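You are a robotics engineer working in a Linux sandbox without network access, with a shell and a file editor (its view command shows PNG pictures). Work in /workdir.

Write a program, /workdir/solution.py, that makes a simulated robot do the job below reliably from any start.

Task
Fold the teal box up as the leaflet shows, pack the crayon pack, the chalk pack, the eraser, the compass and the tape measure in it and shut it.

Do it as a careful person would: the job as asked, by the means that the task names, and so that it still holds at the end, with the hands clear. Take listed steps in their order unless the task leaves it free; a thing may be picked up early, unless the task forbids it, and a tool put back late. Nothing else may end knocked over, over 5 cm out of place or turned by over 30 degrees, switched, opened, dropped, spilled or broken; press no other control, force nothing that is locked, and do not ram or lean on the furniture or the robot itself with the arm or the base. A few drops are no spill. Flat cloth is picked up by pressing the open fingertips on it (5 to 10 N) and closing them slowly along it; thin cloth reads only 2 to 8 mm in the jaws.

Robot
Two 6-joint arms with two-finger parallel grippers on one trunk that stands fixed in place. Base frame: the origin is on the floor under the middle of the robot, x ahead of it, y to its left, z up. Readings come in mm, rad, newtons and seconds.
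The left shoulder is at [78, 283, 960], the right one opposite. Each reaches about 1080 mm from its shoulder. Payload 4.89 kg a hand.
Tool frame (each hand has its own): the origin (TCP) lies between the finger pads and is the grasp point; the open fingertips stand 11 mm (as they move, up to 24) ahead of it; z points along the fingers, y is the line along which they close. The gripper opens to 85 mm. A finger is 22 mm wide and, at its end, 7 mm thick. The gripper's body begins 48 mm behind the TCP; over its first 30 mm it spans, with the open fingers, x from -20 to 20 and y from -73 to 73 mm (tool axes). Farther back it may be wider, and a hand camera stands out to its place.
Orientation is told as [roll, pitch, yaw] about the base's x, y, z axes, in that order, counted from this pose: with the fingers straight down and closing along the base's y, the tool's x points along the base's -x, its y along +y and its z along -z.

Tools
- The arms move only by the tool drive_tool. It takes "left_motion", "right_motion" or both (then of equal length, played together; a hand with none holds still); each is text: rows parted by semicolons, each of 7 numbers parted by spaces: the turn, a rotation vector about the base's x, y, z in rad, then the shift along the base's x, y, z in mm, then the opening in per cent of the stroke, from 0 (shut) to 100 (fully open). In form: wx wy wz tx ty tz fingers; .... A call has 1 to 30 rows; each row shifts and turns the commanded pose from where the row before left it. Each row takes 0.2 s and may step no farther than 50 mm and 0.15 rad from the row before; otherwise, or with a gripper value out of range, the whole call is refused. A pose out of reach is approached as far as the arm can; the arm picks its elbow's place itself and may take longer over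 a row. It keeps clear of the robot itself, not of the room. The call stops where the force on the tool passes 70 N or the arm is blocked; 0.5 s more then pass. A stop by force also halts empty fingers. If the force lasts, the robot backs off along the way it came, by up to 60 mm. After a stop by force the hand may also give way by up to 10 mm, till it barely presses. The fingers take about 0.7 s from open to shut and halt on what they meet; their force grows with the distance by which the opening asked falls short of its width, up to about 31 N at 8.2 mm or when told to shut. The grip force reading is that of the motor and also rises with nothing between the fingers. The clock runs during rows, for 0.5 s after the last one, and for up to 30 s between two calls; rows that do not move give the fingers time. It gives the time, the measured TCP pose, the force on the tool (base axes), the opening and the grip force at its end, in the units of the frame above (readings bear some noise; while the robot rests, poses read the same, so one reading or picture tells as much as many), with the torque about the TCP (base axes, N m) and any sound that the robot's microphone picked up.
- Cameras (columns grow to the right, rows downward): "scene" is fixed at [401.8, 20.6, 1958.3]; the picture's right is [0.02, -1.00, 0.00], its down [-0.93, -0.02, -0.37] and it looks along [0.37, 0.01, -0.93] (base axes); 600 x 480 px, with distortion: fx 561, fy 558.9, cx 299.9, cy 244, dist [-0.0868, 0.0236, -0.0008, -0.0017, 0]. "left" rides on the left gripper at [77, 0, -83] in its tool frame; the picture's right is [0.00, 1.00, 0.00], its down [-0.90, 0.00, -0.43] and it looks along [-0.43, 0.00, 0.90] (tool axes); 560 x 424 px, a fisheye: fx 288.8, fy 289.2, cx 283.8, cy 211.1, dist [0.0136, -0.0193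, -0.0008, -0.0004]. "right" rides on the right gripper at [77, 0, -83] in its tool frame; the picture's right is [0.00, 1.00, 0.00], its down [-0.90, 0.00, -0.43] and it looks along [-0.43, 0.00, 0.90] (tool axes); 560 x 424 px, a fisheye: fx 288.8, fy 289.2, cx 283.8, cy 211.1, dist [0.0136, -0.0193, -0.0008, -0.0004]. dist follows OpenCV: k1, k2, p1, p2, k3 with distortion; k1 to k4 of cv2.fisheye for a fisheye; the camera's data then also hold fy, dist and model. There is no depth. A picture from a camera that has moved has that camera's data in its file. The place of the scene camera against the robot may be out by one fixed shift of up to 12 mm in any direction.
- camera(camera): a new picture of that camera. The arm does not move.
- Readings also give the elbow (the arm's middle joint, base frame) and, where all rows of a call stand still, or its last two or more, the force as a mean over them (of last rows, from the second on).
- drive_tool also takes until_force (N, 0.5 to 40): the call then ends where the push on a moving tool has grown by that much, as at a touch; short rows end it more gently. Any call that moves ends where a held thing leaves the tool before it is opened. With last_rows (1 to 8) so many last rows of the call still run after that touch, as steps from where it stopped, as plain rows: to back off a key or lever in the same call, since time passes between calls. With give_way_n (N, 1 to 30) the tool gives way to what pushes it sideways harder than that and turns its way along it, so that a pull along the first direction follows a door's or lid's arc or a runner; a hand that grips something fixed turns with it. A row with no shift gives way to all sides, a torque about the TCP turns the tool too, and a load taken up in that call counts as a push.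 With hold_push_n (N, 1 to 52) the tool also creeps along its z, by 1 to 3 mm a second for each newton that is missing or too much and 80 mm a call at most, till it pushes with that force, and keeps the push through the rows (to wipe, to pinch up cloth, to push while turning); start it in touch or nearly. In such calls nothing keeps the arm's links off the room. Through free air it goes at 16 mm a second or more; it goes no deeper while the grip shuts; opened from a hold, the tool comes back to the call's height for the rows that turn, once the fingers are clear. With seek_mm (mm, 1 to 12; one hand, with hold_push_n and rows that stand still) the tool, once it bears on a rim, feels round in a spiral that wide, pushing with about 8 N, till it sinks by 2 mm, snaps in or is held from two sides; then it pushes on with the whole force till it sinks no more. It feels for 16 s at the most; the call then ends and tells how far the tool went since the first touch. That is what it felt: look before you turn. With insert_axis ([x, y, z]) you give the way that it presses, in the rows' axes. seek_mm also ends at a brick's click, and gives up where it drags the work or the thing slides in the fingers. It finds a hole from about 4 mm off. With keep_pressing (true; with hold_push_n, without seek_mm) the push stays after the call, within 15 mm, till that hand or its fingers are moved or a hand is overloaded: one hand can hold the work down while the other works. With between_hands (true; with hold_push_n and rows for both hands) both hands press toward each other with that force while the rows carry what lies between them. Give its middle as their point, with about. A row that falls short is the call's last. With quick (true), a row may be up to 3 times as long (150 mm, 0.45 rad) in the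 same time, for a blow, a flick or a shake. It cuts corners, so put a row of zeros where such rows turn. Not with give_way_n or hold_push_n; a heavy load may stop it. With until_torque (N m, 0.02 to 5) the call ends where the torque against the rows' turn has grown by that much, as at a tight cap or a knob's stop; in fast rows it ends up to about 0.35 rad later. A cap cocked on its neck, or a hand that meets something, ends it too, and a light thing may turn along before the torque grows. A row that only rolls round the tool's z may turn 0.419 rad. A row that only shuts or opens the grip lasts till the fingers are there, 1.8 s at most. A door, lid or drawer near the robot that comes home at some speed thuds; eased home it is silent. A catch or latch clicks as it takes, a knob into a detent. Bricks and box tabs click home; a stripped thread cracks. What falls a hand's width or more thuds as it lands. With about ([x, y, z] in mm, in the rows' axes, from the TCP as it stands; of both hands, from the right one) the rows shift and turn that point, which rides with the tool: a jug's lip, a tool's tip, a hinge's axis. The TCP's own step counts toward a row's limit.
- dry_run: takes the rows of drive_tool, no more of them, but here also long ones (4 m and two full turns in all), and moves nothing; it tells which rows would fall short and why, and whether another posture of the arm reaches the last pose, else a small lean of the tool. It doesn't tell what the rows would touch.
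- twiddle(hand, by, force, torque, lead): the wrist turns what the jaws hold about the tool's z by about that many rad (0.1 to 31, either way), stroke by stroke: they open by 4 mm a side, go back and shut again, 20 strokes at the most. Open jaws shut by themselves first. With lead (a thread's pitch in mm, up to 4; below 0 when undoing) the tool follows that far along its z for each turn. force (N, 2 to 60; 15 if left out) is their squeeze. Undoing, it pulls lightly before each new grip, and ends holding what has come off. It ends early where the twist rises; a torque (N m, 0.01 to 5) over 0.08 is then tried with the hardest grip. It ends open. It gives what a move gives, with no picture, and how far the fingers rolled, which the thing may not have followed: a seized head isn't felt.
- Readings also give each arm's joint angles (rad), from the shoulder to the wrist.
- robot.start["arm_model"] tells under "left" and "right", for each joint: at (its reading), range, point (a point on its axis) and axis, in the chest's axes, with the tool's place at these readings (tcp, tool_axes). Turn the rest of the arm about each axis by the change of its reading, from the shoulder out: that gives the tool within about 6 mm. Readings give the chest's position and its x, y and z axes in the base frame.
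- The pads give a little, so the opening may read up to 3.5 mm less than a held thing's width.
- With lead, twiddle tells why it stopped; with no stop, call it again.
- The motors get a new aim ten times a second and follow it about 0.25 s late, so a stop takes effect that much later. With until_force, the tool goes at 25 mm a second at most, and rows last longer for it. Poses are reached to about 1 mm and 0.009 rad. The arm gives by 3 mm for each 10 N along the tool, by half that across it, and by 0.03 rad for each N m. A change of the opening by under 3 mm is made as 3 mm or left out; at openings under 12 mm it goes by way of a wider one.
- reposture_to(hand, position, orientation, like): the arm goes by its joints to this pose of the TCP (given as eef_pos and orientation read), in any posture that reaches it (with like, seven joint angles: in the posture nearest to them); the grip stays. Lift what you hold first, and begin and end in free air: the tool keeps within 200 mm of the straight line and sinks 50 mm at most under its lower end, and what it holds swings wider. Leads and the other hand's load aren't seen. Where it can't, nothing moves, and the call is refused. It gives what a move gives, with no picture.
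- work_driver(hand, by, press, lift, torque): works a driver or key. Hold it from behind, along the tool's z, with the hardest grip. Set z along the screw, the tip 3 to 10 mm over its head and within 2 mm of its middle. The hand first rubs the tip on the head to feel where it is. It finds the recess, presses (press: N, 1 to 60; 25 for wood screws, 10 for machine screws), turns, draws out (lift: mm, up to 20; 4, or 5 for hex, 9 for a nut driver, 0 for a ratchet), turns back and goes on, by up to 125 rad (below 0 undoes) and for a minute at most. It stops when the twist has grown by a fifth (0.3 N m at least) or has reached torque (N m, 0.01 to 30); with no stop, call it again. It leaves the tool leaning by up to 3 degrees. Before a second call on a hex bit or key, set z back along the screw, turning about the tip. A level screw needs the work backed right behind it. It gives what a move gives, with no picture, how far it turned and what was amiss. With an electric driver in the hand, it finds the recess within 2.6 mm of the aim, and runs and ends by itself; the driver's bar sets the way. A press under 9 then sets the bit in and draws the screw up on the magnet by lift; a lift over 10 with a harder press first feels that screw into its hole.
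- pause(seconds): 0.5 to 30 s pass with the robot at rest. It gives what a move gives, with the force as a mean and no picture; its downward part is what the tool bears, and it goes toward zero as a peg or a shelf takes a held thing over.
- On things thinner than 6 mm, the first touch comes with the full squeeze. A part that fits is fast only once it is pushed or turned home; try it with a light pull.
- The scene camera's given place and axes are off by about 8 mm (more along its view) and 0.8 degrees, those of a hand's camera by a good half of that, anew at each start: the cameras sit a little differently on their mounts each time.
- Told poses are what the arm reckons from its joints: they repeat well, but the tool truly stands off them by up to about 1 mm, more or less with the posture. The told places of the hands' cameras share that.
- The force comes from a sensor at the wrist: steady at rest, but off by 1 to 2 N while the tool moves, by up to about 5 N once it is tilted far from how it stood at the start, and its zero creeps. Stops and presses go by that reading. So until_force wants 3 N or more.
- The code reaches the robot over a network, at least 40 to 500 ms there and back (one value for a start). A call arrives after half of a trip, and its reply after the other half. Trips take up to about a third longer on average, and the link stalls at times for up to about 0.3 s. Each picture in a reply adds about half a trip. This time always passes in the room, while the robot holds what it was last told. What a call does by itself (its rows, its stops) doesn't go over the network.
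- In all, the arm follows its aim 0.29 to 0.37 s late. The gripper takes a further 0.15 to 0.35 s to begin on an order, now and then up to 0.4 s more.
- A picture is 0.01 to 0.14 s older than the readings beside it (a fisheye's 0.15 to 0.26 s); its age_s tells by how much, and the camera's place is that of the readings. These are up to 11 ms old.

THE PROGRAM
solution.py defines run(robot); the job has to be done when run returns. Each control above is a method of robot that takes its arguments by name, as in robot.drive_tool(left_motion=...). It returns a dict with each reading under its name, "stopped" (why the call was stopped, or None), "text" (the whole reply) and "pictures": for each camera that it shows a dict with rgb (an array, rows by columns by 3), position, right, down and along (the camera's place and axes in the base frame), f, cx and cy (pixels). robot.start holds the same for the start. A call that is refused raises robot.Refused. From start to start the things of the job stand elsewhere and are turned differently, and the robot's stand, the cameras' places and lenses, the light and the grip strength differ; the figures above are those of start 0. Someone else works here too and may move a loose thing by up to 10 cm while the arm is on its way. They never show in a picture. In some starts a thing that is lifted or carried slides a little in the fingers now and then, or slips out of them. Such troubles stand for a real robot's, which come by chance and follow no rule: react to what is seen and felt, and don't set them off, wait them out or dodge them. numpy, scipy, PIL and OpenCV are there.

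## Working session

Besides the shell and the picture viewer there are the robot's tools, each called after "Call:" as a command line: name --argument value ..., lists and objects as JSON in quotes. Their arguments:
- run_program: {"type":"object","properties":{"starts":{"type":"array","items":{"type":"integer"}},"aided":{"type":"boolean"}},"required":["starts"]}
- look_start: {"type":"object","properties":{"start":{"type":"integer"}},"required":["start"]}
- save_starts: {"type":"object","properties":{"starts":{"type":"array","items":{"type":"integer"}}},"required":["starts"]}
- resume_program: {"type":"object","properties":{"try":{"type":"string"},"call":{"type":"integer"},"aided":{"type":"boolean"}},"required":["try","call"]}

Start 0 reads:
clock: 0.0
left_eef_pos: [716.4, 369.2, 1008.7]
left_orientation: [0.0, 0.0, 0.0]
left_ft_force: [0.0, 0.0, 0.0]
left_wrist_torque: [0.0, 0.0, 0.0]
left_opening: 85.0
left_gripper_force: 0.1
left_joint angles: [-0.127, 0.4, 0.0, 1.429, 1.829, 1.571, -0.127]
left_elbow: [225.1, 433.8, 1350.9]
right_eef_pos: [392.9, -610.9, 1004.2]
right_orientation: [0.0, 0.002, 0.0]
right_ft_force: [0.0, 0.0, 0.0]
right_wrist_torque: [0.0, 0.0, 0.0]
right_opening: 85.0
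right_gripper_force: 0.1
right_joint angles: [-0.878, -0.267, 0.0, 2.159, 1.89, 1.571, -0.876]
right_elbow: [-6.2, -328.9, 1370.1]
chest position: [0.1, -0.1, 960.0]
chest axes: [[1.0, 0.0, 0.0], [0.0, 1.0, 0.0], [0.0, 0.0, 1.0]]
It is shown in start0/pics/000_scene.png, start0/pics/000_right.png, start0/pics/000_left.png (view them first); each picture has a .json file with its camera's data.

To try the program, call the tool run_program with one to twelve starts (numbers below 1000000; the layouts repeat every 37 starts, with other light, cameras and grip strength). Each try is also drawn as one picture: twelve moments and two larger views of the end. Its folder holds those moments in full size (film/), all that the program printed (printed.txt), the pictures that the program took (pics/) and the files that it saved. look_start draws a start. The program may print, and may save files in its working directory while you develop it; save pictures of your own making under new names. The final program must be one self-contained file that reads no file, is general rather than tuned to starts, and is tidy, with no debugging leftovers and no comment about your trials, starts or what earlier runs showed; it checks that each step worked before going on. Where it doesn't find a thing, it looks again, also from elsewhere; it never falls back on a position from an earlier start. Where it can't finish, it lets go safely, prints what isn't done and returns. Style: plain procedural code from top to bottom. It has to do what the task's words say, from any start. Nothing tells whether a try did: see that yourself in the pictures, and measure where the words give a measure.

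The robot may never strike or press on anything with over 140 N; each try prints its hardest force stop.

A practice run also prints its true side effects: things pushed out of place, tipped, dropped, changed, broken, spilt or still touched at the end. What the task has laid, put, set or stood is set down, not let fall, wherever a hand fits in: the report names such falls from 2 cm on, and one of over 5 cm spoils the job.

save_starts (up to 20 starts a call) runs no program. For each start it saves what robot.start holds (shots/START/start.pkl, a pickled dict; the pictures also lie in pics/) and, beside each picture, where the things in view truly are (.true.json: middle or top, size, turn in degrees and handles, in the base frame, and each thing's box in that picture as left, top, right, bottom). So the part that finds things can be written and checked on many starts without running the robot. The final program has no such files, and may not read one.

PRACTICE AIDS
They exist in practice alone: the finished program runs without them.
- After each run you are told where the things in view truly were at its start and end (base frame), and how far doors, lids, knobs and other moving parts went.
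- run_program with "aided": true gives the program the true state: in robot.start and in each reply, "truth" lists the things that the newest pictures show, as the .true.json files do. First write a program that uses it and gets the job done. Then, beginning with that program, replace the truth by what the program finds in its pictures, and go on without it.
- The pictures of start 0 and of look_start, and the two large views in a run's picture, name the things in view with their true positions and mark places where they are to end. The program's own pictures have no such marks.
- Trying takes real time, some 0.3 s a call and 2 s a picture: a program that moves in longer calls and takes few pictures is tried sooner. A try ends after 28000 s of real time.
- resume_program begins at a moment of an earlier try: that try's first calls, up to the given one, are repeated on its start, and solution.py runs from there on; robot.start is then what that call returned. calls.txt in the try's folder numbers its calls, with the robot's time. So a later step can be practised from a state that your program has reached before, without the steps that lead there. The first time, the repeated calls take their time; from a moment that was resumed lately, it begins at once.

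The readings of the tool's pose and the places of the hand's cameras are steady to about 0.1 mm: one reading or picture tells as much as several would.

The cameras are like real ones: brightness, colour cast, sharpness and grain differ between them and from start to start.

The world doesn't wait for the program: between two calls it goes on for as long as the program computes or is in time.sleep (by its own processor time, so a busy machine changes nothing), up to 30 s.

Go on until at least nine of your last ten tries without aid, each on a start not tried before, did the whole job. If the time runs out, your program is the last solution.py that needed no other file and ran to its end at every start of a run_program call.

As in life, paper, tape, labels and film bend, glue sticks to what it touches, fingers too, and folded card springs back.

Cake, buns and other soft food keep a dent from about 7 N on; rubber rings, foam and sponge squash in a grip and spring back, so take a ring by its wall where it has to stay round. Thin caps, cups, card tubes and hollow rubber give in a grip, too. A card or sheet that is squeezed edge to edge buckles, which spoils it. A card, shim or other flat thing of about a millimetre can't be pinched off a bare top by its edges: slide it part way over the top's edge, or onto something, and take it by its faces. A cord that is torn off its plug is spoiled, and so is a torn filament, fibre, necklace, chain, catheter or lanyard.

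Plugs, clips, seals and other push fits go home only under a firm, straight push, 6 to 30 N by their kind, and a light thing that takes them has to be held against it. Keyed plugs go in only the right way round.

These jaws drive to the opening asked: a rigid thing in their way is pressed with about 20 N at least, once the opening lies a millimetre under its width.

```bash
cd /workdir; ls -laR . | head -50; cat start0/pics/*.json; nproc; free -g; python3 -c "import cv2, scipy, numpy; print(cv2.__version__, scipy.__version__, numpy.__version__)"
```

```text
.:
total 16
drwxr-xr-x  4 agent agent 4096 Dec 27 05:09 .
drwxr-xr-x 22 root  root  4096 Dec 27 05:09 ..
drwxr-xr-x  2 agent agent 4096 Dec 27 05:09 pics
drwxr-xr-x  3 agent agent 4096 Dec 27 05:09 start0

./pics:
total 8
drwxr-xr-x 2 agent agent 4096 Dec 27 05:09 .
drwxr-xr-x 4 agent agent 4096 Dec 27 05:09 ..

./start0:
total 12
drwxr-xr-x 3 agent agent 4096 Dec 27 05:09 .
drwxr-xr-x 4 agent agent 4096 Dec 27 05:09 ..
drwxr-xr-x 2 agent agent 4096 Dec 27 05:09 pics

./start0/pics:
total 1076
drwxr-xr-x 2 agent agent   4096 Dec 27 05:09 .
drwxr-xr-x 3 agent agent   4096 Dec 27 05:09 ..
-rw-r--r-- 1 agent agent    270 Jan  1  1970 000_left.json
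-rw-r--r-- 1 agent agent 349722 Jan  1  1970 000_left.png
-rw-r--r-- 1 agent agent    270 Jan  1  1970 000_right.json
-rw-r--r-- 1 agent agent 287630 Jan  1  1970 000_right.png
-rw-r--r-- 1 agent agent    275 Jan  1  1970 000_scene.json
-rw-r--r-- 1 agent agent 436531 Jan  1  1970 000_scene.png
{"position": [640.3, 369.0, 1091.9], "right": [0.0003, 1.0, 0.001], "down": [0.9036, -0.0007, 0.4285], "along": [0.4285, 0.0007, -0.9036], "f": 288.8, "cx": 283.8, "cy": 211.1, "fy": 289.2, "dist": [0.0136, -0.0193, -0.0008, -0.0004], "model": "fisheye", "age_s": 0.232}{"position": [316.2, -611.9, 1087.0], "right": [0.0004, 1.0, 0.0019], "down": [0.904, -0.0012, 0.4275], "along": [0.4275, 0.0015, -0.904], "f": 288.8, "cx": 283.8, "cy": 211.1, "fy": 289.2, "dist": [0.0136, -0.0193, -0.0008, -0.0004], "model": "fisheye", "age_s": 0.213}{"position": [401.8, 20.6, 1958.3], "right": [0.0227, -0.9997, 0.0], "down": [-0.9305, -0.0212, -0.3656], "along": [0.3656, 0.0083, -0.9308], "f": 561.0, "cx": 299.9, "cy": 244.0, "fy": 558.9, "dist": [-0.0868, 0.0236, -0.0008, -0.0017, 0], "model": "radial", "age_s": 0.107}2
               total        used        free      shared  buff/cache   available
Mem:               3           0           3           0           0           3
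Swap:              0           0           0
4.12.0 1.16.1 2.3.5
```

View /workdir/start0/pics/000_scene.png

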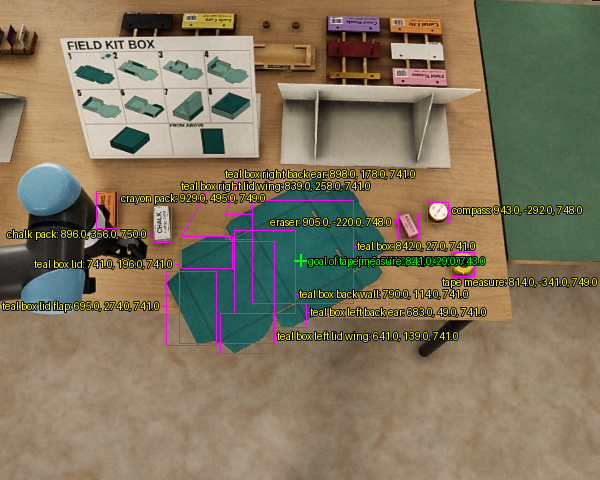

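View /workdir/start0/pics/000_left.png

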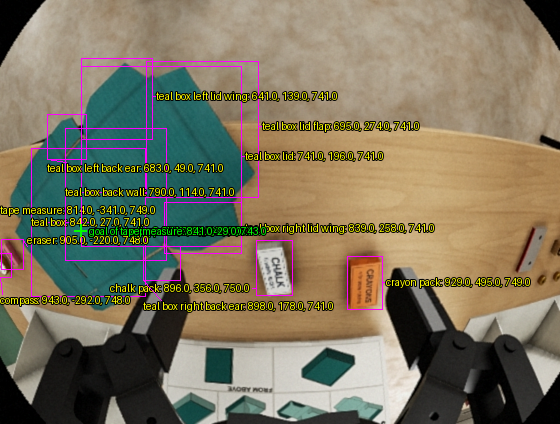

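View /workdir/start0/pics/000_right.png

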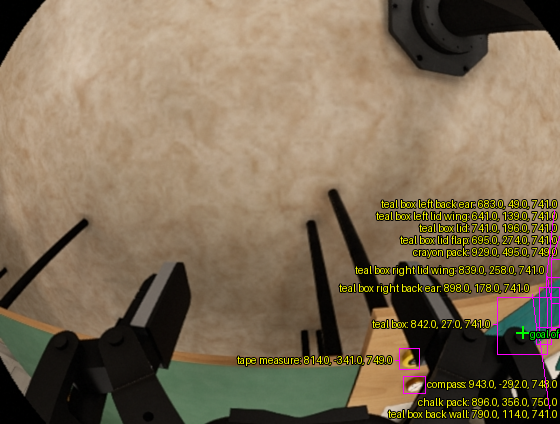

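Call:
save_starts --starts '[0,1,2,3,4,5,6,7,8,9,10,11,12,13,14,15,16,17,18,19]'

```text
shots/0: start.pkl, pics/000_scene.true.json, pics/000_right.true.json, pics/000_left.true.json
shots/1: start.pkl, pics/000_scene.true.json, pics/000_right.true.json, pics/000_left.true.json
shots/2: start.pkl, pics/000_scene.true.json, pics/000_right.true.json, pics/000_left.true.json
shots/3: start.pkl, pics/000_scene.true.json, pics/000_right.true.json, pics/000_left.true.json
shots/4: start.pkl, pics/000_scene.true.json, pics/000_right.true.json, pics/000_left.true.json
shots/5: start.pkl, pics/000_scene.true.json, pics/000_right.true.json, pics/000_left.true.json
shots/6: start.pkl, pics/000_scene.true.json, pics/000_right.true.json, pics/000_left.true.json
shots/7: start.pkl, pics/000_scene.true.json, pics/000_right.true.json, pics/000_left.true.json
shots/8: start.pkl, pics/000_scene.true.json, pics/000_right.true.json, pics/000_left.true.json
shots/9: start.pkl, pics/000_scene.true.json, pics/000_right.true.json, pics/000_left.true.json
shots/10: start.pkl, pics/000_scene.true.json, pics/000_right.true.json, pics/000_left.true.json
shots/11: start.pkl, pics/000_scene.true.json, pics/000_right.true.json, pics/000_left.true.json
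shots/12: start.pkl, pics/000_scene.true.json, pics/000_right.true.json, pics/000_left.true.json
shots/13: start.pkl, pics/000_scene.true.json, pics/000_right.true.json, pics/000_left.true.json
shots/14: start.pkl, pics/000_scene.true.json, pics/000_right.true.json, pics/000_left.true.json
shots/15: start.pkl, pics/000_scene.true.json, pics/000_right.true.json, pics/000_left.true.json
shots/16: start.pkl, pics/000_scene.true.json, pics/000_right.true.json, pics/000_left.true.json
shots/17: start.pkl, pics/000_scene.true.json, pics/000_right.true.json, pics/000_left.true.json
shots/18: start.pkl, pics/000_scene.true.json, pics/000_right.true.json, pics/000_left.true.json
shots/19: start.pkl, pics/000_scene.true.json, pics/000_right.true.json, pics/000_left.true.json
```

```bash
cd /workdir; ls -R shots/0; python3 -c "
import json
for t in json.load(open('shots/0/pics/000_scene.true.json')) if isinstance(json.load(open('shots/0/pics/000_scene.true.json')),list) else [json.load(open('shots/0/pics/000_scene.true.json'))]: print(t)
"; python3 -c "
import pickle
s=pickle.load(open('shots/0/start.pkl','rb'))
for k,v in s.items():
    if k!='pictures': print(k,v)
print({k:list(v.keys()) for k,v in s['pictures'].items()})
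"
```

```text
shots/0:
pics
start.pkl

shots/0/pics:
000_left.json
000_left.png
000_left.true.json
000_right.json
000_right.png
000_right.true.json
000_scene.json
000_scene.png
000_scene.true.json
{'time_s': 0.0, 'things': [{'name': 'teal box', 'centre': [842.0, 27.0, 741.0], 'size': [203.0, 153.0, 3.0], 'yaw': 31.0, 'tilt': 0, 'foot_top_z': [740.0, 743.0], 'box': [252, 200, 353, 303]}, {'name': 'crayon pack', 'centre': [929.0, 495.0, 749.0], 'size': [90.0, 46.0, 18.0], 'yaw': 7.0, 'tilt': 0, 'foot_top_z': [740.0, 758.0], 'box': [96, 191, 117, 228]}, {'name': 'teal box inside', 'top': [841.0, 29.0, 743.0], 'size': [176.0, 116.0], 'yaw': 31.0}, {'name': 'chalk pack', 'centre': [896.0, 356.0, 750.0], 'size': [84.0, 36.0, 20.0], 'yaw': 9.0, 'tilt': 0, 'foot_top_z': [740.0, 760.0], 'box': [153, 205, 171, 242]}, {'name': 'eraser', 'centre': [905.0, -220.0, 748.0], 'size': [56.0, 26.0, 17.0], 'yaw': -157.0, 'tilt': 0, 'foot_top_z': [740.0, 757.0], 'box': [398, 213, 418, 239]}, {'name': 'compass', 'centre': [943.0, -292.0, 748.0], 'size': [48.0, 48.0, 17.0], 'yaw': 55.0, 'tilt': 0, 'foot_top_z': [740.0, 757.0], 'box': [427, 202, 448, 223]}, {'name': 'tape measure', 'centre': [814.0, -341.0, 749.0], 'size': [54.0, 50.0, 19.0], 'yaw': 179.0, 'tilt': 0, 'foot_top_z': [740.0, 759.0], 'box': [451, 252, 474, 276]}, {'name': 'teal box lid flap', 'centre': [695.0, 274.0, 741.0], 'handles': [[688.0, 285.0, 741.0]], 'moves': 'turns', 'axis': [0.86, 0.51, 0.0], 'pivot': [705.0, 257.0, 741.0], 'now': 0.0, 'shut_open': [90.0, 0.0], 'box': [166, 271, 216, 345]}, {'name': 'teal box right lid wing', 'centre': [839.0, 258.0, 741.0], 'handles': [[845.0, 274.0, 741.0]], 'moves': 'turns', 'axis': [0.51, -0.86, 0.0], 'pivot': [825.0, 246.0, 741.0], 'now': 0.0, 'shut_open': [90.0, 0.0], 'box': [181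, 236, 232, 268]}, {'name': 'teal box lid', 'centre': [741.0, 196.0, 741.0], 'moves': 'turns', 'axis': [0.86, 0.51, 0.0], 'pivot': [778.0, 134.0, 741.0], 'now': -0.0, 'shut_open': [90.0, 0.0], 'box': [179, 241, 274, 343]}, {'name': 'teal box left lid wing', 'centre': [641.0, 139.0, 741.0], 'handles': [[623.0, 142.0, 741.0]], 'moves': 'turns', 'axis': [-0.51, 0.86, 0.0], 'pivot': [658.0, 146.0, 741.0], 'now': 0.0, 'shut_open': [90.0, 0.0], 'box': [220, 313, 273, 353]}, {'name': 'teal box right back ear', 'centre': [898.0, 178.0, 741.0], 'handles': [[884.0, 193.0, 741.0]], 'moves': 'turns', 'axis': [0.86, 0.51, 0.0], 'pivot': [913.0, 155.0, 741.0], 'now': 0.0, 'shut_open': [90.0, 0.0], 'box': [225, 214, 252, 239]}, {'name': 'teal box back wall', 'centre': [790.0, 114.0, 741.0], 'moves': 'turns', 'axis': [0.86, 0.51, 0.0], 'pivot': [803.0, 93.0, 741.0], 'now': -0.0, 'shut_open': [90.0, 0.0], 'box': [234, 230, 295, 313]}, {'name': 'teal box left back ear', 'centre': [683.0, 49.0, 741.0], 'handles': [[681.0, 72.0, 741.0]], 'moves': 'turns', 'axis': [0.86, 0.51, 0.0], 'pivot': [696.0, 26.0, 741.0], 'now': 0.0, 'shut_open': [90.0, 0.0], 'box': [274, 303, 306, 327]}]}
stopped None
text clock: 0.0
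left_eef_pos: [716.4, 369.2, 1008.7]
left_orientation: [0.0, 0.0, 0.0]
left_ft_force: [0.0, 0.0, 0.0]
left_wrist_torque: [0.0, 0.0, 0.0]
left_opening: 85.0
left_gripper_force: 0.1
left_joint angles: [-0.127, 0.4, 0.0, 1.429, 1.829, 1.571, -0.127]
left_elbow: [225.1, 433.8, 1350.9]
right_eef_pos: [392.9, -610.9, 1004.2]
right_orientation: [0.0, 0.002, 0.0]
right_ft_force: [0.0, 0.0, 0.0]
right_wrist_torque: [0.0, 0.0, 0.0]
right_opening: 85.0
right_gripper_force: 0.1
right_joint angles: [-0.878, -0.267, 0.0, 2.159, 1.89, 1.571, -0.876]
right_elbow: [-6.2, -328.9, 1370.1]
chest position: [0.1, -0.1, 960.0]
chest axes: [[1.0, 0.0, 0.0], [0.0, 1.0, 0.0], [0.0, 0.0, 1.0]]
clock 0.0
left_eef_pos [716.4, 369.2, 1008.7]
left_orientation [0.0, 0.0, 0.0]
left_ft_force [0.0, 0.0, 0.0]
left_wrist_torque [0.0, 0.0, 0.0]
left_opening 85.0
left_gripper_force 0.1
left_joint angles [-0.127, 0.4, 0.0, 1.429, 1.829, 1.571, -0.127]
left_elbow [225.1, 433.8, 1350.9]
right_eef_pos [392.9, -610.9, 1004.2]
right_orientation [0.0, 0.002, 0.0]
right_ft_force [0.0, 0.0, 0.0]
right_wrist_torque [0.0, 0.0, 0.0]
right_opening 85.0
right_gripper_force 0.1
right_joint angles [-0.878, -0.267, 0.0, 2.159, 1.89, 1.571, -0.876]
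right_elbow [-6.2, -328.9, 1370.1]
chest position [0.1, -0.1, 960.0]
chest axes [[1.0, 0.0, 0.0], [0.0, 1.0, 0.0], [0.0, 0.0, 1.0]]
arm_model {'left': {'at': [-0.12811, 0.40055, 0.0, 1.42977, 1.82998, 1.57045, -0.12828], 'range': [[-2.96706, 2.96706], [-1.65806, 1.95477], [0.0, 0.0], [0.03491, 2.86234], [-1.15192, 4.76475], [-2.96706, 2.96706], [-3.05433, 3.05433]], 'point': [[60.0, 420.0, 0.0], [77.6, 283.1, 0.0], [77.6, 283.1, 0.0], [225.3, 434.2, 391.4], [601.0, 482.6, 290.8], [617.2, 356.6, 290.8], [716.4, 369.4, 190.8]], 'axis': [[0.0, 0.0, -1.0], [-0.1277, 0.9918, 0.0], [0.0, 0.0, 0.0], [-0.1277, 0.9918, 0.0], [0.1277, -0.9918, 0.0], [0.9918, 0.1277, -0.0003], [0.0002, 0.0004, 1.0]], 'slides': [False, False, False, False, False, False, False], 'tcp': [716.4, 369.3, 48.7], 'tool_axes': [[-1.0, 0.0002, 0.0002], [0.0002, 1.0, -0.0004], [-0.0002, -0.0004, -1.0]]}, 'right': {'at': [-0.8772, -0.26704, 0.0, 2.15845, 1.89019, 1.57149, -0.87685], 'range': [[-2.96706, 2.96706], [-1.65806, 1.95477], [0.0, 0.0], [0.03491, 2.86234], [-1.15192, 4.76475], [-2.96706, 2.96706], [-3.05433, 3.05433]], 'point': [[60.0, -420.0, 0.0], [166.1, -331.8, 0.0], [166.1, -331.8, 0.0], [-6.3, -329.3, 409.9], [231.6, -615.4, 286.4], [329.2, -534.2, 286.4], [393.0, -611.0, 186.3]], 'axis': [[0.0, 0.0, 1.0], [0.7689, 0.6394, 0.0], [0.0, 0.0, 0.0], [0.7689, 0.6394, 0.0], [-0.7689, -0.6394, 0.0], [-0.6394, 0.7689, 0.0012], [-0.0013, 0.0005, -1.0]], 'slides': [False, False, False, False, False, False, False], 'tcp': [392.8, -610.9, 44.2], 'tool_axes': [[-1.0, 0.0002, 0.0013], [0.0002, 1.0, 0.0005], [-0.0013, 0.0005, -1.0]]}}
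{'scene': ['position', 'right', 'down', 'along', 'f', 'cx', 'cy', 'fy', 'dist', 'model', 'age_s', 'rgb'], 'right': ['position', 'right', 'down', 'along', 'f', 'cx', 'cy', 'fy', 'dist', 'model', 'age_s', 'rgb'], 'left': ['position', 'right', 'down', 'along', 'f', 'cx', 'cy', 'fy', 'dist', 'model', 'age_s', 'rgb']}
```

Call:
save_starts --starts '[20,21,22,23,24,25,26,27,28,29,30,31,32,33,34,35,36]'

```text
shots/20: start.pkl, pics/000_scene.true.json, pics/000_right.true.json, pics/000_left.true.json
shots/21: start.pkl, pics/000_scene.true.json, pics/000_right.true.json, pics/000_left.true.json
shots/22: start.pkl, pics/000_scene.true.json, pics/000_right.true.json, pics/000_left.true.json
shots/23: start.pkl, pics/000_scene.true.json, pics/000_right.true.json, pics/000_left.true.json
shots/24: start.pkl, pics/000_scene.true.json, pics/000_right.true.json, pics/000_left.true.json
shots/25: start.pkl, pics/000_scene.true.json, pics/000_right.true.json, pics/000_left.true.json
shots/26: start.pkl, pics/000_scene.true.json, pics/000_right.true.json, pics/000_left.true.json
shots/27: start.pkl, pics/000_scene.true.json, pics/000_right.true.json, pics/000_left.true.json
shots/28: start.pkl, pics/000_scene.true.json, pics/000_right.true.json, pics/000_left.true.json
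shots/29: start.pkl, pics/000_scene.true.json, pics/000_right.true.json, pics/000_left.true.json
shots/30: start.pkl, pics/000_scene.true.json, pics/000_right.true.json, pics/000_left.true.json
shots/31: start.pkl, pics/000_scene.true.json, pics/000_right.true.json, pics/000_left.true.json
shots/32: start.pkl, pics/000_scene.true.json, pics/000_right.true.json, pics/000_left.true.json
shots/33: start.pkl, pics/000_scene.true.json, pics/000_right.true.json, pics/000_left.true.json
shots/34: start.pkl, pics/000_scene.true.json, pics/000_right.true.json, pics/000_left.true.json
shots/35: start.pkl, pics/000_scene.true.json, pics/000_right.true.json, pics/000_left.true.json
shots/36: start.pkl, pics/000_scene.true.json, pics/000_right.true.json, pics/000_left.true.json
```

```bash
cd /workdir; mkdir -p dev v; cat > dev/mont.py <<'E'
import sys, cv2, numpy as np
def mont(files, cols, scale=1.0, labels=None):
    ims=[cv2.imread(f) if isinstance(f,str) else f for f in files]
    h=max(i.shape[0] for i in ims); w=max(i.shape[1] for i in ims)
    rows=(len(ims)+cols-1)//cols
    out=np.zeros((rows*h,cols*w,3),np.uint8)
    for k,i in enumerate(ims):
        out[(k//cols)*h:(k//cols)*h+i.shape[0],(k%cols)*w:(k%cols)*w+i.shape[1]]=i
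        if labels: cv2.putText(out,str(labels[k]),((k%cols)*w+5,(k//cols)*h+22),0,0.7,(0,0,255),2)
    if scale!=1: out=cv2.resize(out,None,fx=scale,fy=scale,interpolation=cv2.INTER_AREA if scale<1 else cv2.INTER_CUBIC)
    return out
if __name__=='__main__':
    cv2.imwrite(sys.argv[1],mont(sys.argv[4:],int(sys.argv[2]),float(sys.argv[3]),labels=[f.split('/')[-1][:-4] for f in sys.argv[4:]]))
E
python3 -c "
import sys; sys.path.insert(0,'dev')
from mont import *
cv2.imwrite('v/a.png',mont([f'shots/{i}/pics/000_scene.png' for i in range(12)],4,0.8,list(range(12))))
i=cv2.imread('shots/0/pics/000_scene.png')
cv2.imwrite('v/b.png',cv2.resize(i[30:170,50:270],None,fx=6,fy=6,interpolation=cv2.INTER_CUBIC))
cv2.imwrite('v/c.png',cv2.resize(i[180:370,150:410],None,fx=5,fy=5,interpolation=cv2.INTER_CUBIC))
"
```

```text
(no output)
```

View /workdir/v/a.png

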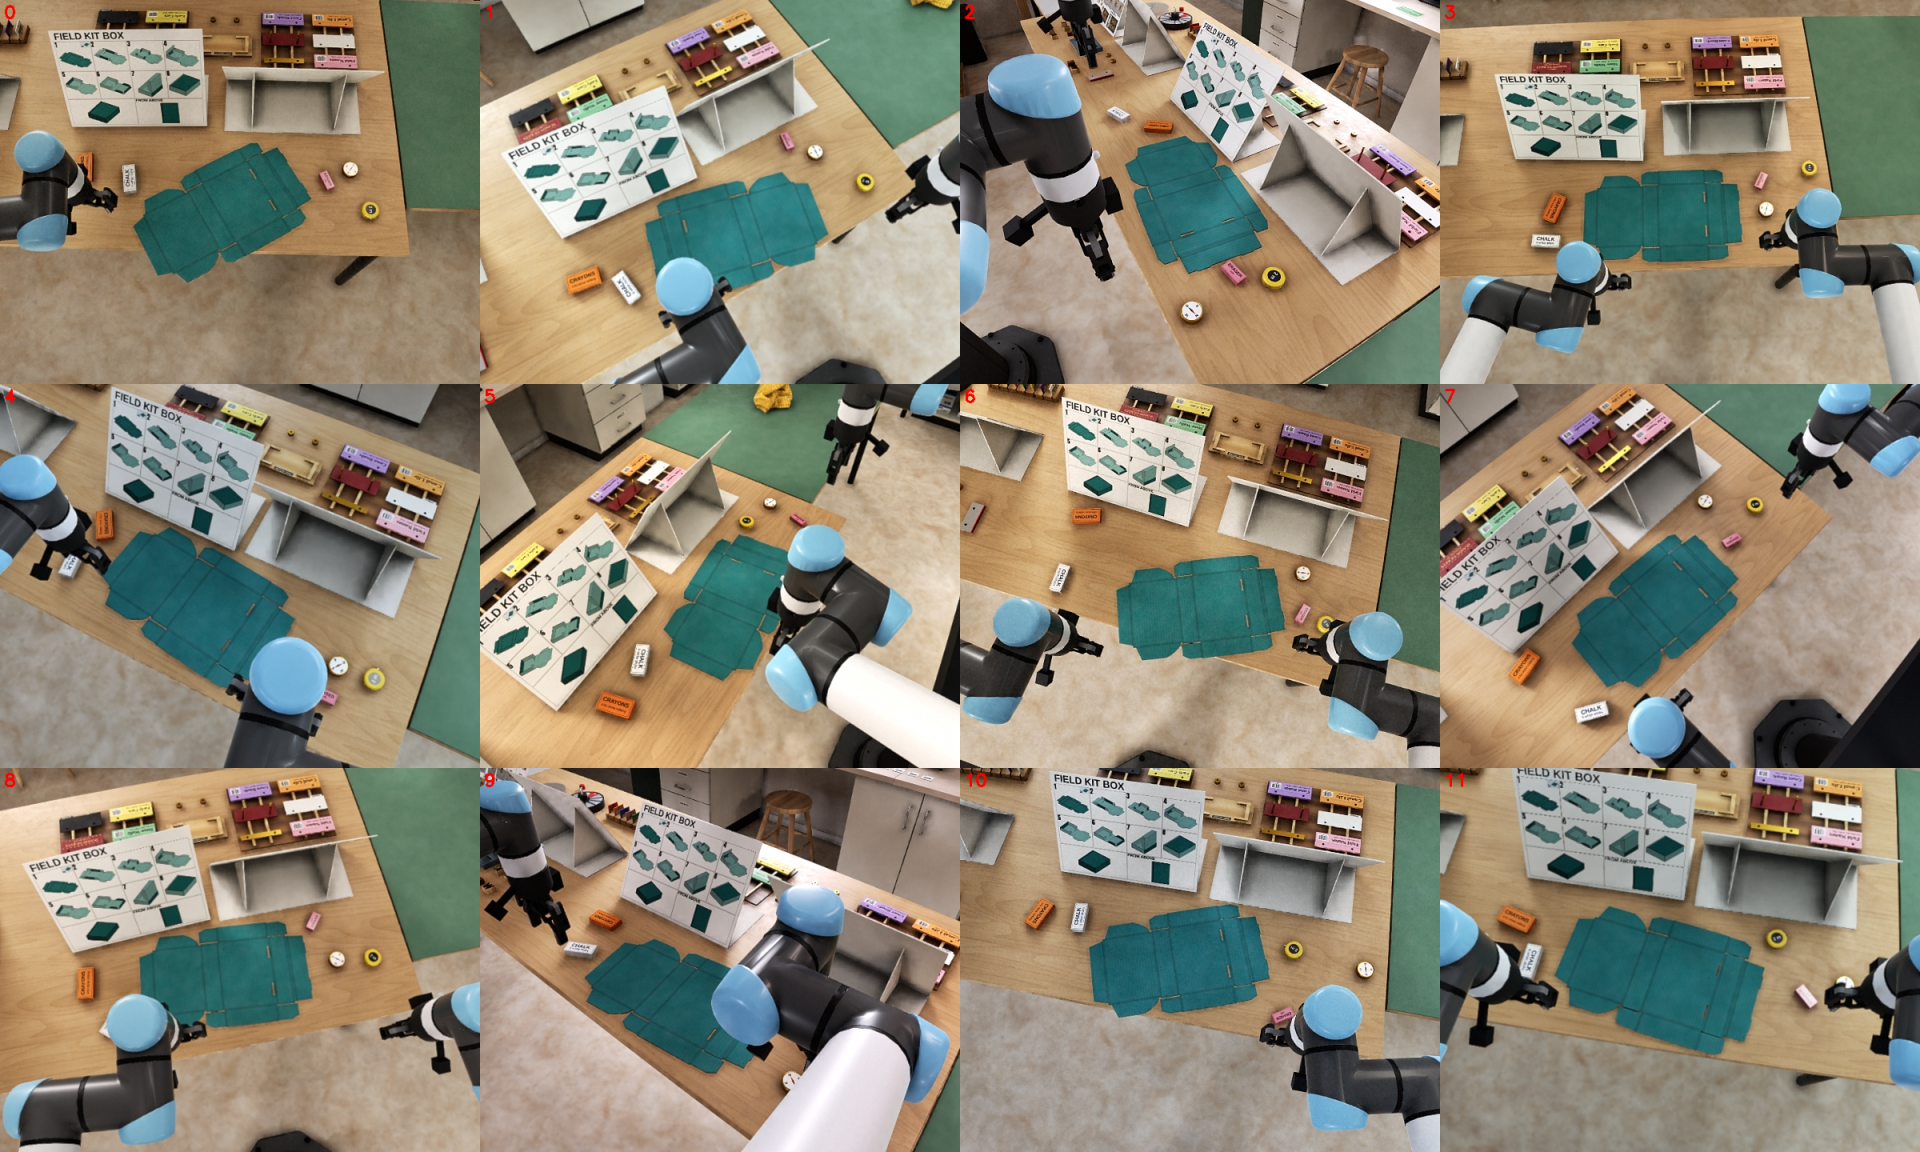

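View /workdir/v/b.png

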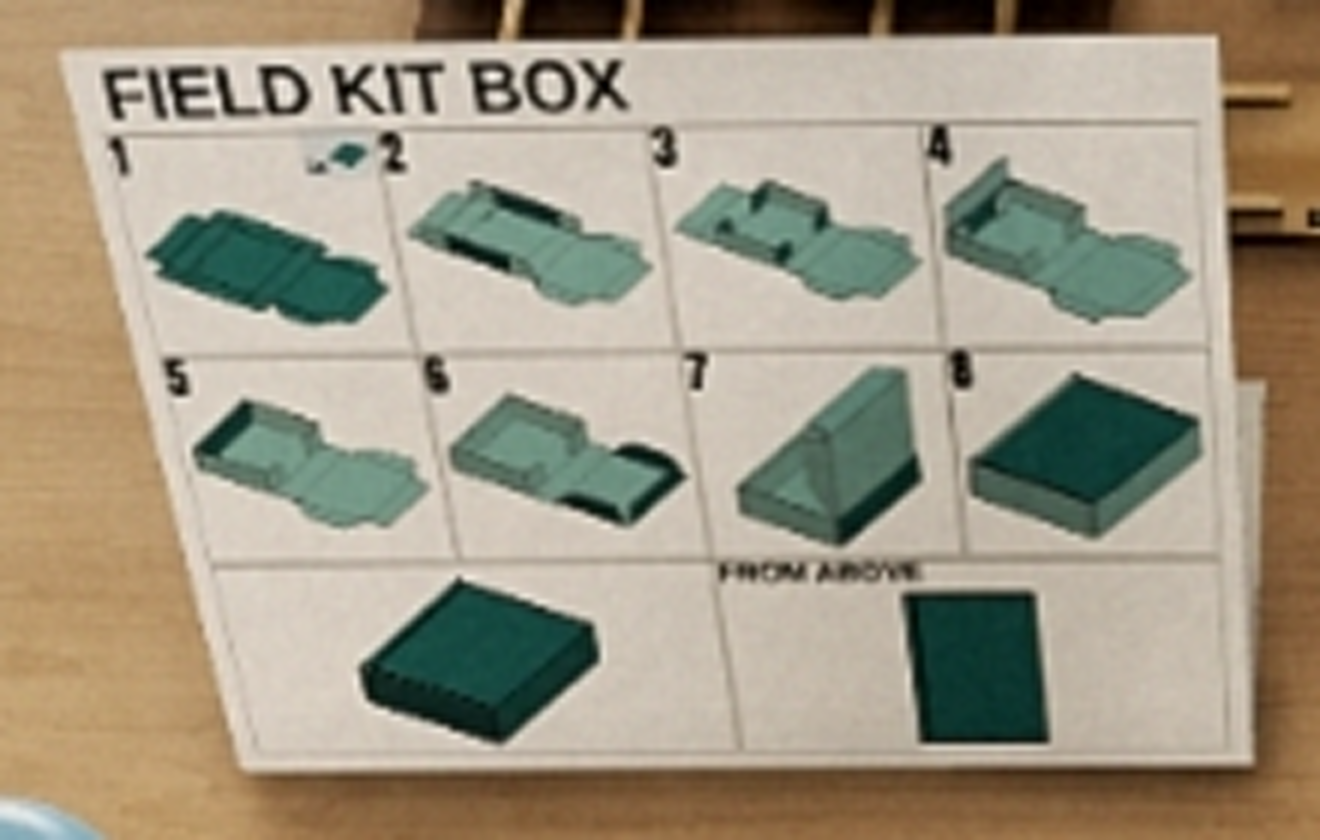

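View /workdir/v/c.png

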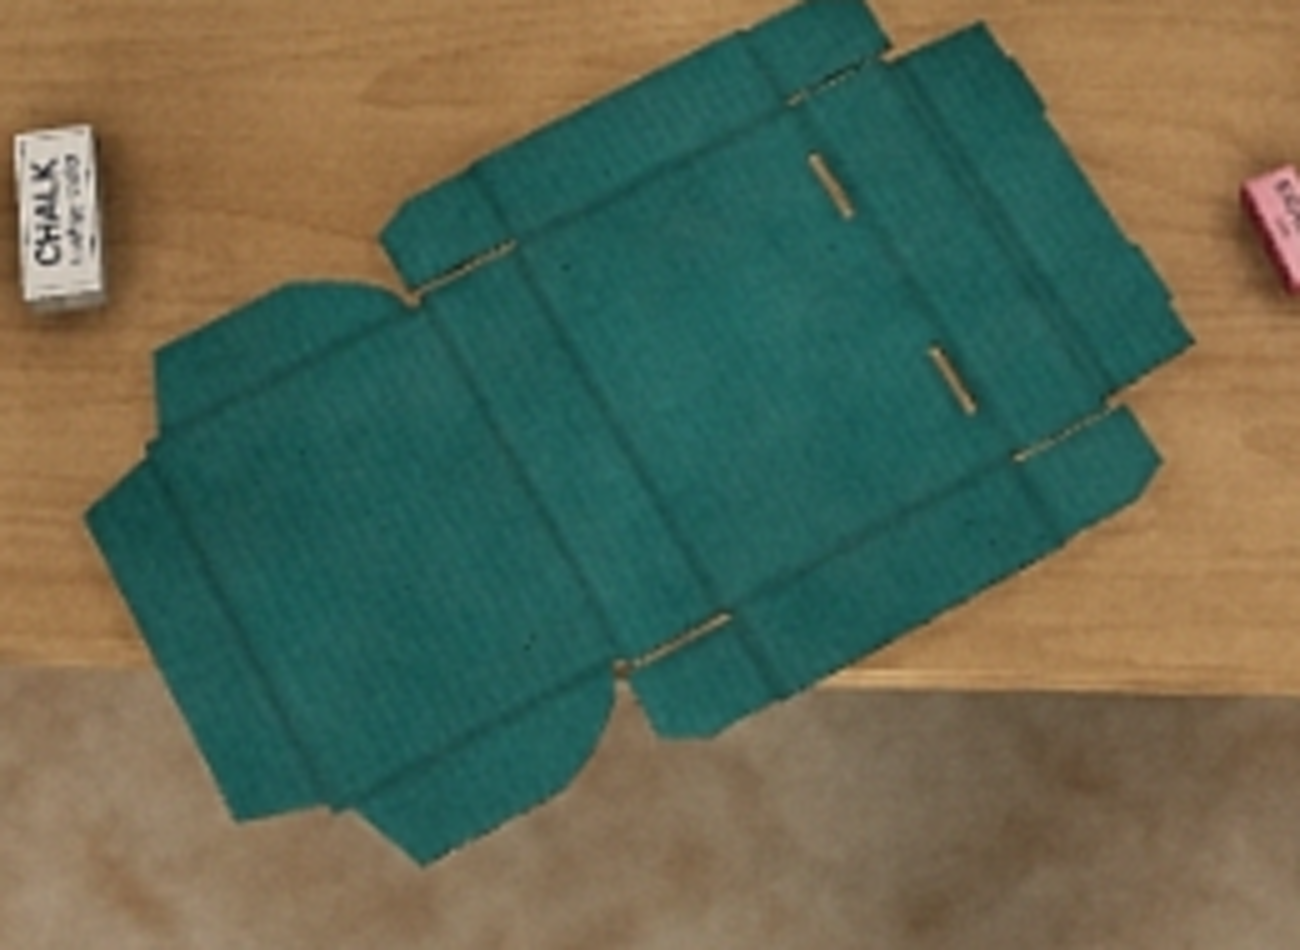

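```bash
cd /workdir; python3 -c "
import json,pickle
import numpy as np
names=set()
for i in range(37):
    T={}
    for c in ('scene','left','right'):
        for t in json.load(open(f'shots/{i}/pics/000_{c}.true.json'))['things']: T[t['name']]=t
    names|=set(T)
    b=T['teal box']
    s=f\"{i:2d} box {b['centre']} {b['size']} {b['yaw']:.0f} in {T['teal box inside']['size']} \"
    if 'teal box lid' in T: s+=f\"lid {T['teal box lid']['centre'][:2]} \"
    for n in ('crayon pack','chalk pack','eraser','compass','tape measure'):
        s+= f\"| {n[:3]} {[int(x) for x in T[n]['centre'][:2]]} {T[n]['yaw']:.0f} \" if n in T else '| - '
    print(s.replace('.0',''))
print(names)
for i in range(0,37,4):
    T={}
    for c in ('scene','left','right'):
        for t in json.load(open(f'shots/{i}/pics/000_{c}.true.json'))['things']: T[t['name']]=t
    print([T[n]['size'] for n in ('crayon pack','chalk pack','eraser','compass','tape measure') if n in T])
"
```

```text
 0 box [842, 27, 741] [203, 153, 3] 31 in [176, 116] lid [741, 196] | cra [929, 495] 7 | cha [896, 356] 9 | era [905, -220] -157 | com [943, -292] 55 | tap [814, -341] 179 
 1 box [757, 161, 741] [203, 153, 3] 167 in [176, 116] | cra [825, 525] -99 | cha [751, 432] 9 | era [909, -176] -11 | com [835, -229] -98 | tap [680, -302] -136 
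 2 box [796, -122, 741] [203, 153, 3] -6 in [176, 116] lid [818, 73] | cra [852, 254] 144 | cha [758, 390] 110 | era [770, -340] -81 | com [643, -378] -165 | tap [839, -396] -157 
 3 box [812, -67, 741] [203, 153, 3] 0 in [176, 116] lid [813, 129] | cra [844, 332] 158 | cha [738, 352] -94 | era [911, -321] -29 | com [814, -328] 69 | tap [950, -482] -7 
 4 box [782, 26, 741] [203, 153, 3] -7 in [176, 116] lid [806, 221] | cra [870, 415] -144 | cha [736, 429] -171 | era [711, -298] -92 | com [789, -301] -126 | tap [798, -389] -1 
 5 box [760, -59, 741] [203, 153, 3] 6 in [176, 116] lid [740, 137] | cra [838, 440] -163 | cha [862, 311] 118 | era [732, -388] 163 | com [852, -408] -20 | tap [879, -280] 11 
 6 box [793, -40, 741] [203, 153, 3] 23 in [176, 116] lid [716, 140] | cra [949, 448] 108 | cha [731, 447] -179 | era [834, -279] 164 | com [957, -254] -172 | tap [821, -354] -135 
 7 box [772, 40, 741] [203, 153, 3] -3 in [176, 116] lid [784, 236] | cra [912, 476] -78 | cha [690, 422] -120 | era [763, -205] 77 | com [911, -245] -165 | tap [791, -348] -116 
 8 box [794, 39, 741] [203, 153, 3] -5 in [176, 116] lid [812, 234] | cra [853, 498] -7 | cha [727, 432] 139 | era [907, -188] 141 | com [777, -226] 142 | tap [760, -332] -139 
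 9 box [775, 50, 741] [203, 153, 3] 7 in [176, 116] lid [751, 245] | cra [844, 478] 97 | cha [715, 429] -63 | era [847, -332] -65 | com [732, -241] -33 | tap [841, -244] 135 
10 box [833, 74, 741] [203, 153, 3] 21 in [176, 116] | cra [871, 562] 162 | cha [881, 440] 7 | era [706, -174] 123 | com [877, -382] 99 | tap [899, -176] 72 
11 box [760, -20, 741] [203, 153, 3] -9 in [176, 116] lid [789, 174] | cra [856, 426] -106 | cha [751, 361] 177 | era [767, -315] 44 | com [808, -407] 86 | tap [905, -232] -60 
12 box [758, -63, 741] [203, 153, 3] -2 in [176, 116] lid [763, 133] | cra [749, 420] 14 | cha [786, 318] -123 | era [860, -424] 168 | com [809, -337] -22 | tap [673, -312] -57 
13 box [802, -86, 741] [203, 153, 3] -15 in [176, 116] lid [854, 104] | cra [840, 432] 133 | cha [702, 296] 61 | era [782, -374] -37 | com [961, -472] 77 | tap [923, -298] 31 
14 box [767, 144, 741] [203, 153, 3] -9 in [176, 116] lid [798, 338] | cra [866, 533] -82 | cha [720, 542] 71 | era [723, -141] 16 | com [912, -263] -17 | tap [699, -221] -101 
15 box [772, -36, 741] [203, 153, 3] 18 in [176, 116] lid [713, 151] | cra [714, 339] -24 | cha [857, 415] -174 | era [719, -295] -93 | com [756, -404] -100 | tap [860, -289] -3 
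16 box [803, -35, 741] [203, 153, 3] 0 in [176, 116] lid [804, 162] | cra [672, 319] -142 | cha [846, 365] 144 | era [908, -332] 81 | com [836, -458] 109 | tap [744, -441] -62 
17 box [825, -159, 741] [203, 153, 3] 18 in [176, 116] lid [763, 27] | cra [790, 380] -155 | cha [837, 260] -77 | era [700, -374] 106 | com [921, -453] 88 | tap [954, -344] 161 
18 box [818, -98, 741] [203, 153, 3] 3 in [176, 116] lid [808, 98] | cra [749, 352] -160 | cha [950, 231] 88 | era [731, -335] -176 | com [897, -340] 23 | tap [926, -414] 178 
19 box [792, -95, 741] [203, 153, 3] 18 in [176, 116] lid [730, 91] | cra [849, 432] 157 | cha [867, 256] -157 | era [956, -346] -99 | com [864, -359] -5 | tap [721, -409] 173 
20 box [773, 2, 741] [203, 153, 3] 6 in [176, 116] lid [752, 198] | cra [793, 480] -132 | cha [739, 342] 17 | era [844, -263] 102 | com [914, -237] -104 | tap [891, -418] 46 
21 box [806, -56, 741] [203, 153, 3] 18 in [176, 116] lid [745, 131] | cra [922, 355] -7 | cha [778, 424] -9 | era [948, -343] -88 | com [864, -296] 100 | tap [763, -441] 132 
22 box [753, 11, 741] [203, 153, 3] 3 in [176, 116] lid [742, 207] | cra [854, 449] -134 | cha [721, 408] -130 | era [767, -336] 83 | com [845, -282] -134 | tap [742, -247] -87 
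23 box [810, 6, 741] [203, 153, 3] 1 in [176, 116] lid [806, 203] | cra [823, 399] -171 | cha [713, 484] -118 | era [712, -274] 18 | com [861, -241] -72 | tap [807, -368] 76 
24 box [758, -58, 741] [203, 153, 3] 17 in [176, 116] lid [701, 130] | cra [744, 351] -102 | cha [843, 357] -136 | era [907, -288] -61 | com [772, -298] 43 | tap [795, -397] -51 
25 box [801, -75, 741] [203, 153, 3] -9 in [176, 116] lid [832, 119] | cra [853, 316] -6 | cha [717, 275] -79 | era [840, -519] -164 | com [829, -389] -156 | tap [684, -358] -6 
26 box [759, -25, 741] [203, 153, 3] -1 in [176, 116] lid [761, 171] | cra [882, 387] 144 | cha [690, 359] -56 | era [880, -433] 82 | com [860, -322] -115 | tap [760, -320] -52 
27 box [758, -26, 741] [203, 153, 3] 5 in [176, 116] lid [741, 170] | cra [735, 400] 52 | cha [900, 449] -164 | era [778, -274] 5 | com [910, -249] -120 | tap [811, -353] 53 
28 box [788, -39, 741] [203, 153, 3] 24 in [176, 116] lid [708, 140] | cra [896, 328] 113 | cha [791, 419] 30 | era [853, -353] -103 | com [877, -279] -85 | tap [938, -413] 49 
29 box [806, -138, 741] [203, 153, 3] 6 in [176, 116] lid [786, 58] | cra [784, 389] -61 | cha [909, 292] 63 | era [809, -374] -94 | com [887, -400] -93 | tap [727, -428] 79 
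30 box [814, 27, 741] [203, 153, 3] -9 in [176, 116] lid [845, 221] | cra [920, 521] 121 | cha [877, 370] 177 | era [709, -222] -34 | com [944, -231] -59 | tap [847, -272] 98 
31 box [784, 133, 741] [203, 153, 3] 21 in [176, 116] lid [713, 316] | cra [873, 493] -110 | cha [741, 526] 52 | era [785, -148] -107 | com [898, -88] 174 | tap [836, -254] -61 
32 box [764, -13, 741] [203, 153, 3] 16 in [176, 116] lid [709, 175] | cra [831, 465] 16 | cha [846, 338] -95 | era [698, -296] -54 | com [713, -415] 151 | tap [888, -377] -127 
33 box [750, 15, 741] [203, 153, 3] 18 in [176, 116] lid [689, 202] | cra [889, 405] -164 | cha [709, 407] -179 | era [713, -405] -89 | com [872, -387] 49 | tap [903, -222] 115 
34 box [789, 53, 741] [203, 153, 3] 1 in [176, 116] lid [785, 249] | cra [704, 432] 15 | cha [886, 434] 56 | era [806, -380] -15 | com [887, -211] 173 | tap [717, -248] 113 
35 box [828, -48, 741] [203, 153, 3] 29 in [176, 116] lid [732, 123] | cra [890, 299] -167 | cha [748, 356] 140 | era [796, -299] -108 | com [727, -287] -160 | tap [883, -307] -147 
36 box [750, -34, 741] [203, 153, 3] 6 in [176, 116] lid [731, 161] | cra [824, 366] -163 | cha [692, 357] -59 | era [649, -292] -113 | com [766, -292] -160 | tap [891, -235] 22 
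{'teal box right side', 'crayon pack', 'compass', 'tape measure', 'teal box back wall', 'teal box left back ear', 'teal box wall top', 'teal box right lid wing', 'teal box', 'teal box right front ear', 'eraser', 'teal box left front ear', 'teal box inner wall', 'teal box left side', 'teal box left lid wing', 'teal box lid', 'teal box lid flap', 'teal box right back ear', 'teal box inside', 'teal box front wall', 'chalk pack'}
[[90.0, 46.0, 18.0], [84.0, 36.0, 20.0], [56.0, 26.0, 17.0], [48.0, 48.0, 17.0], [54.0, 50.0, 19.0]]
[[90.0, 46.0, 18.0], [84.0, 36.0, 20.0], [56.0, 26.0, 17.0], [48.0, 48.0, 17.0], [54.0, 50.0, 19.0]]
[[90.0, 46.0, 18.0], [84.0, 36.0, 20.0], [56.0, 26.0, 17.0], [48.0, 48.0, 17.0], [54.0, 50.0, 19.0]]
[[90.0, 46.0, 18.0], [84.0, 36.0, 20.0], [56.0, 26.0, 17.0], [48.0, 48.0, 17.0], [54.0, 50.0, 19.0]]
[[90.0, 46.0, 18.0], [84.0, 36.0, 20.0], [56.0, 26.0, 17.0], [48.0, 48.0, 17.0], [54.0, 50.0, 19.0]]
[[90.0, 46.0, 18.0], [84.0, 36.0, 20.0], [56.0, 26.0, 17.0], [48.0, 48.0, 17.0], [54.0, 50.0, 19.0]]
[[90.0, 46.0, 18.0], [84.0, 36.0, 20.0], [56.0, 26.0, 17.0], [48.0, 48.0, 17.0], [54.0, 50.0, 19.0]]
[[90.0, 46.0, 18.0], [84.0, 36.0, 20.0], [56.0, 26.0, 17.0], [48.0, 48.0, 17.0], [54.0, 50.0, 19.0]]
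[[90.0, 46.0, 18.0], [84.0, 36.0, 20.0], [56.0, 26.0, 17.0], [48.0, 48.0, 17.0], [54.0, 50.0, 19.0]]
[[90.0, 46.0, 18.0], [84.0, 36.0, 20.0], [56.0, 26.0, 17.0], [48.0, 48.0, 17.0], [54.0, 50.0, 19.0]]
```

```bash
cd /workdir; python3 -c "
import sys; sys.path.insert(0,'dev')
from mont import *
cv2.imwrite('v/a.png',mont([f'shots/{i}/pics/000_scene.png' for i in range(12,37)],5,0.66,list(range(12,37))))
"
```

```text
(no output)
```

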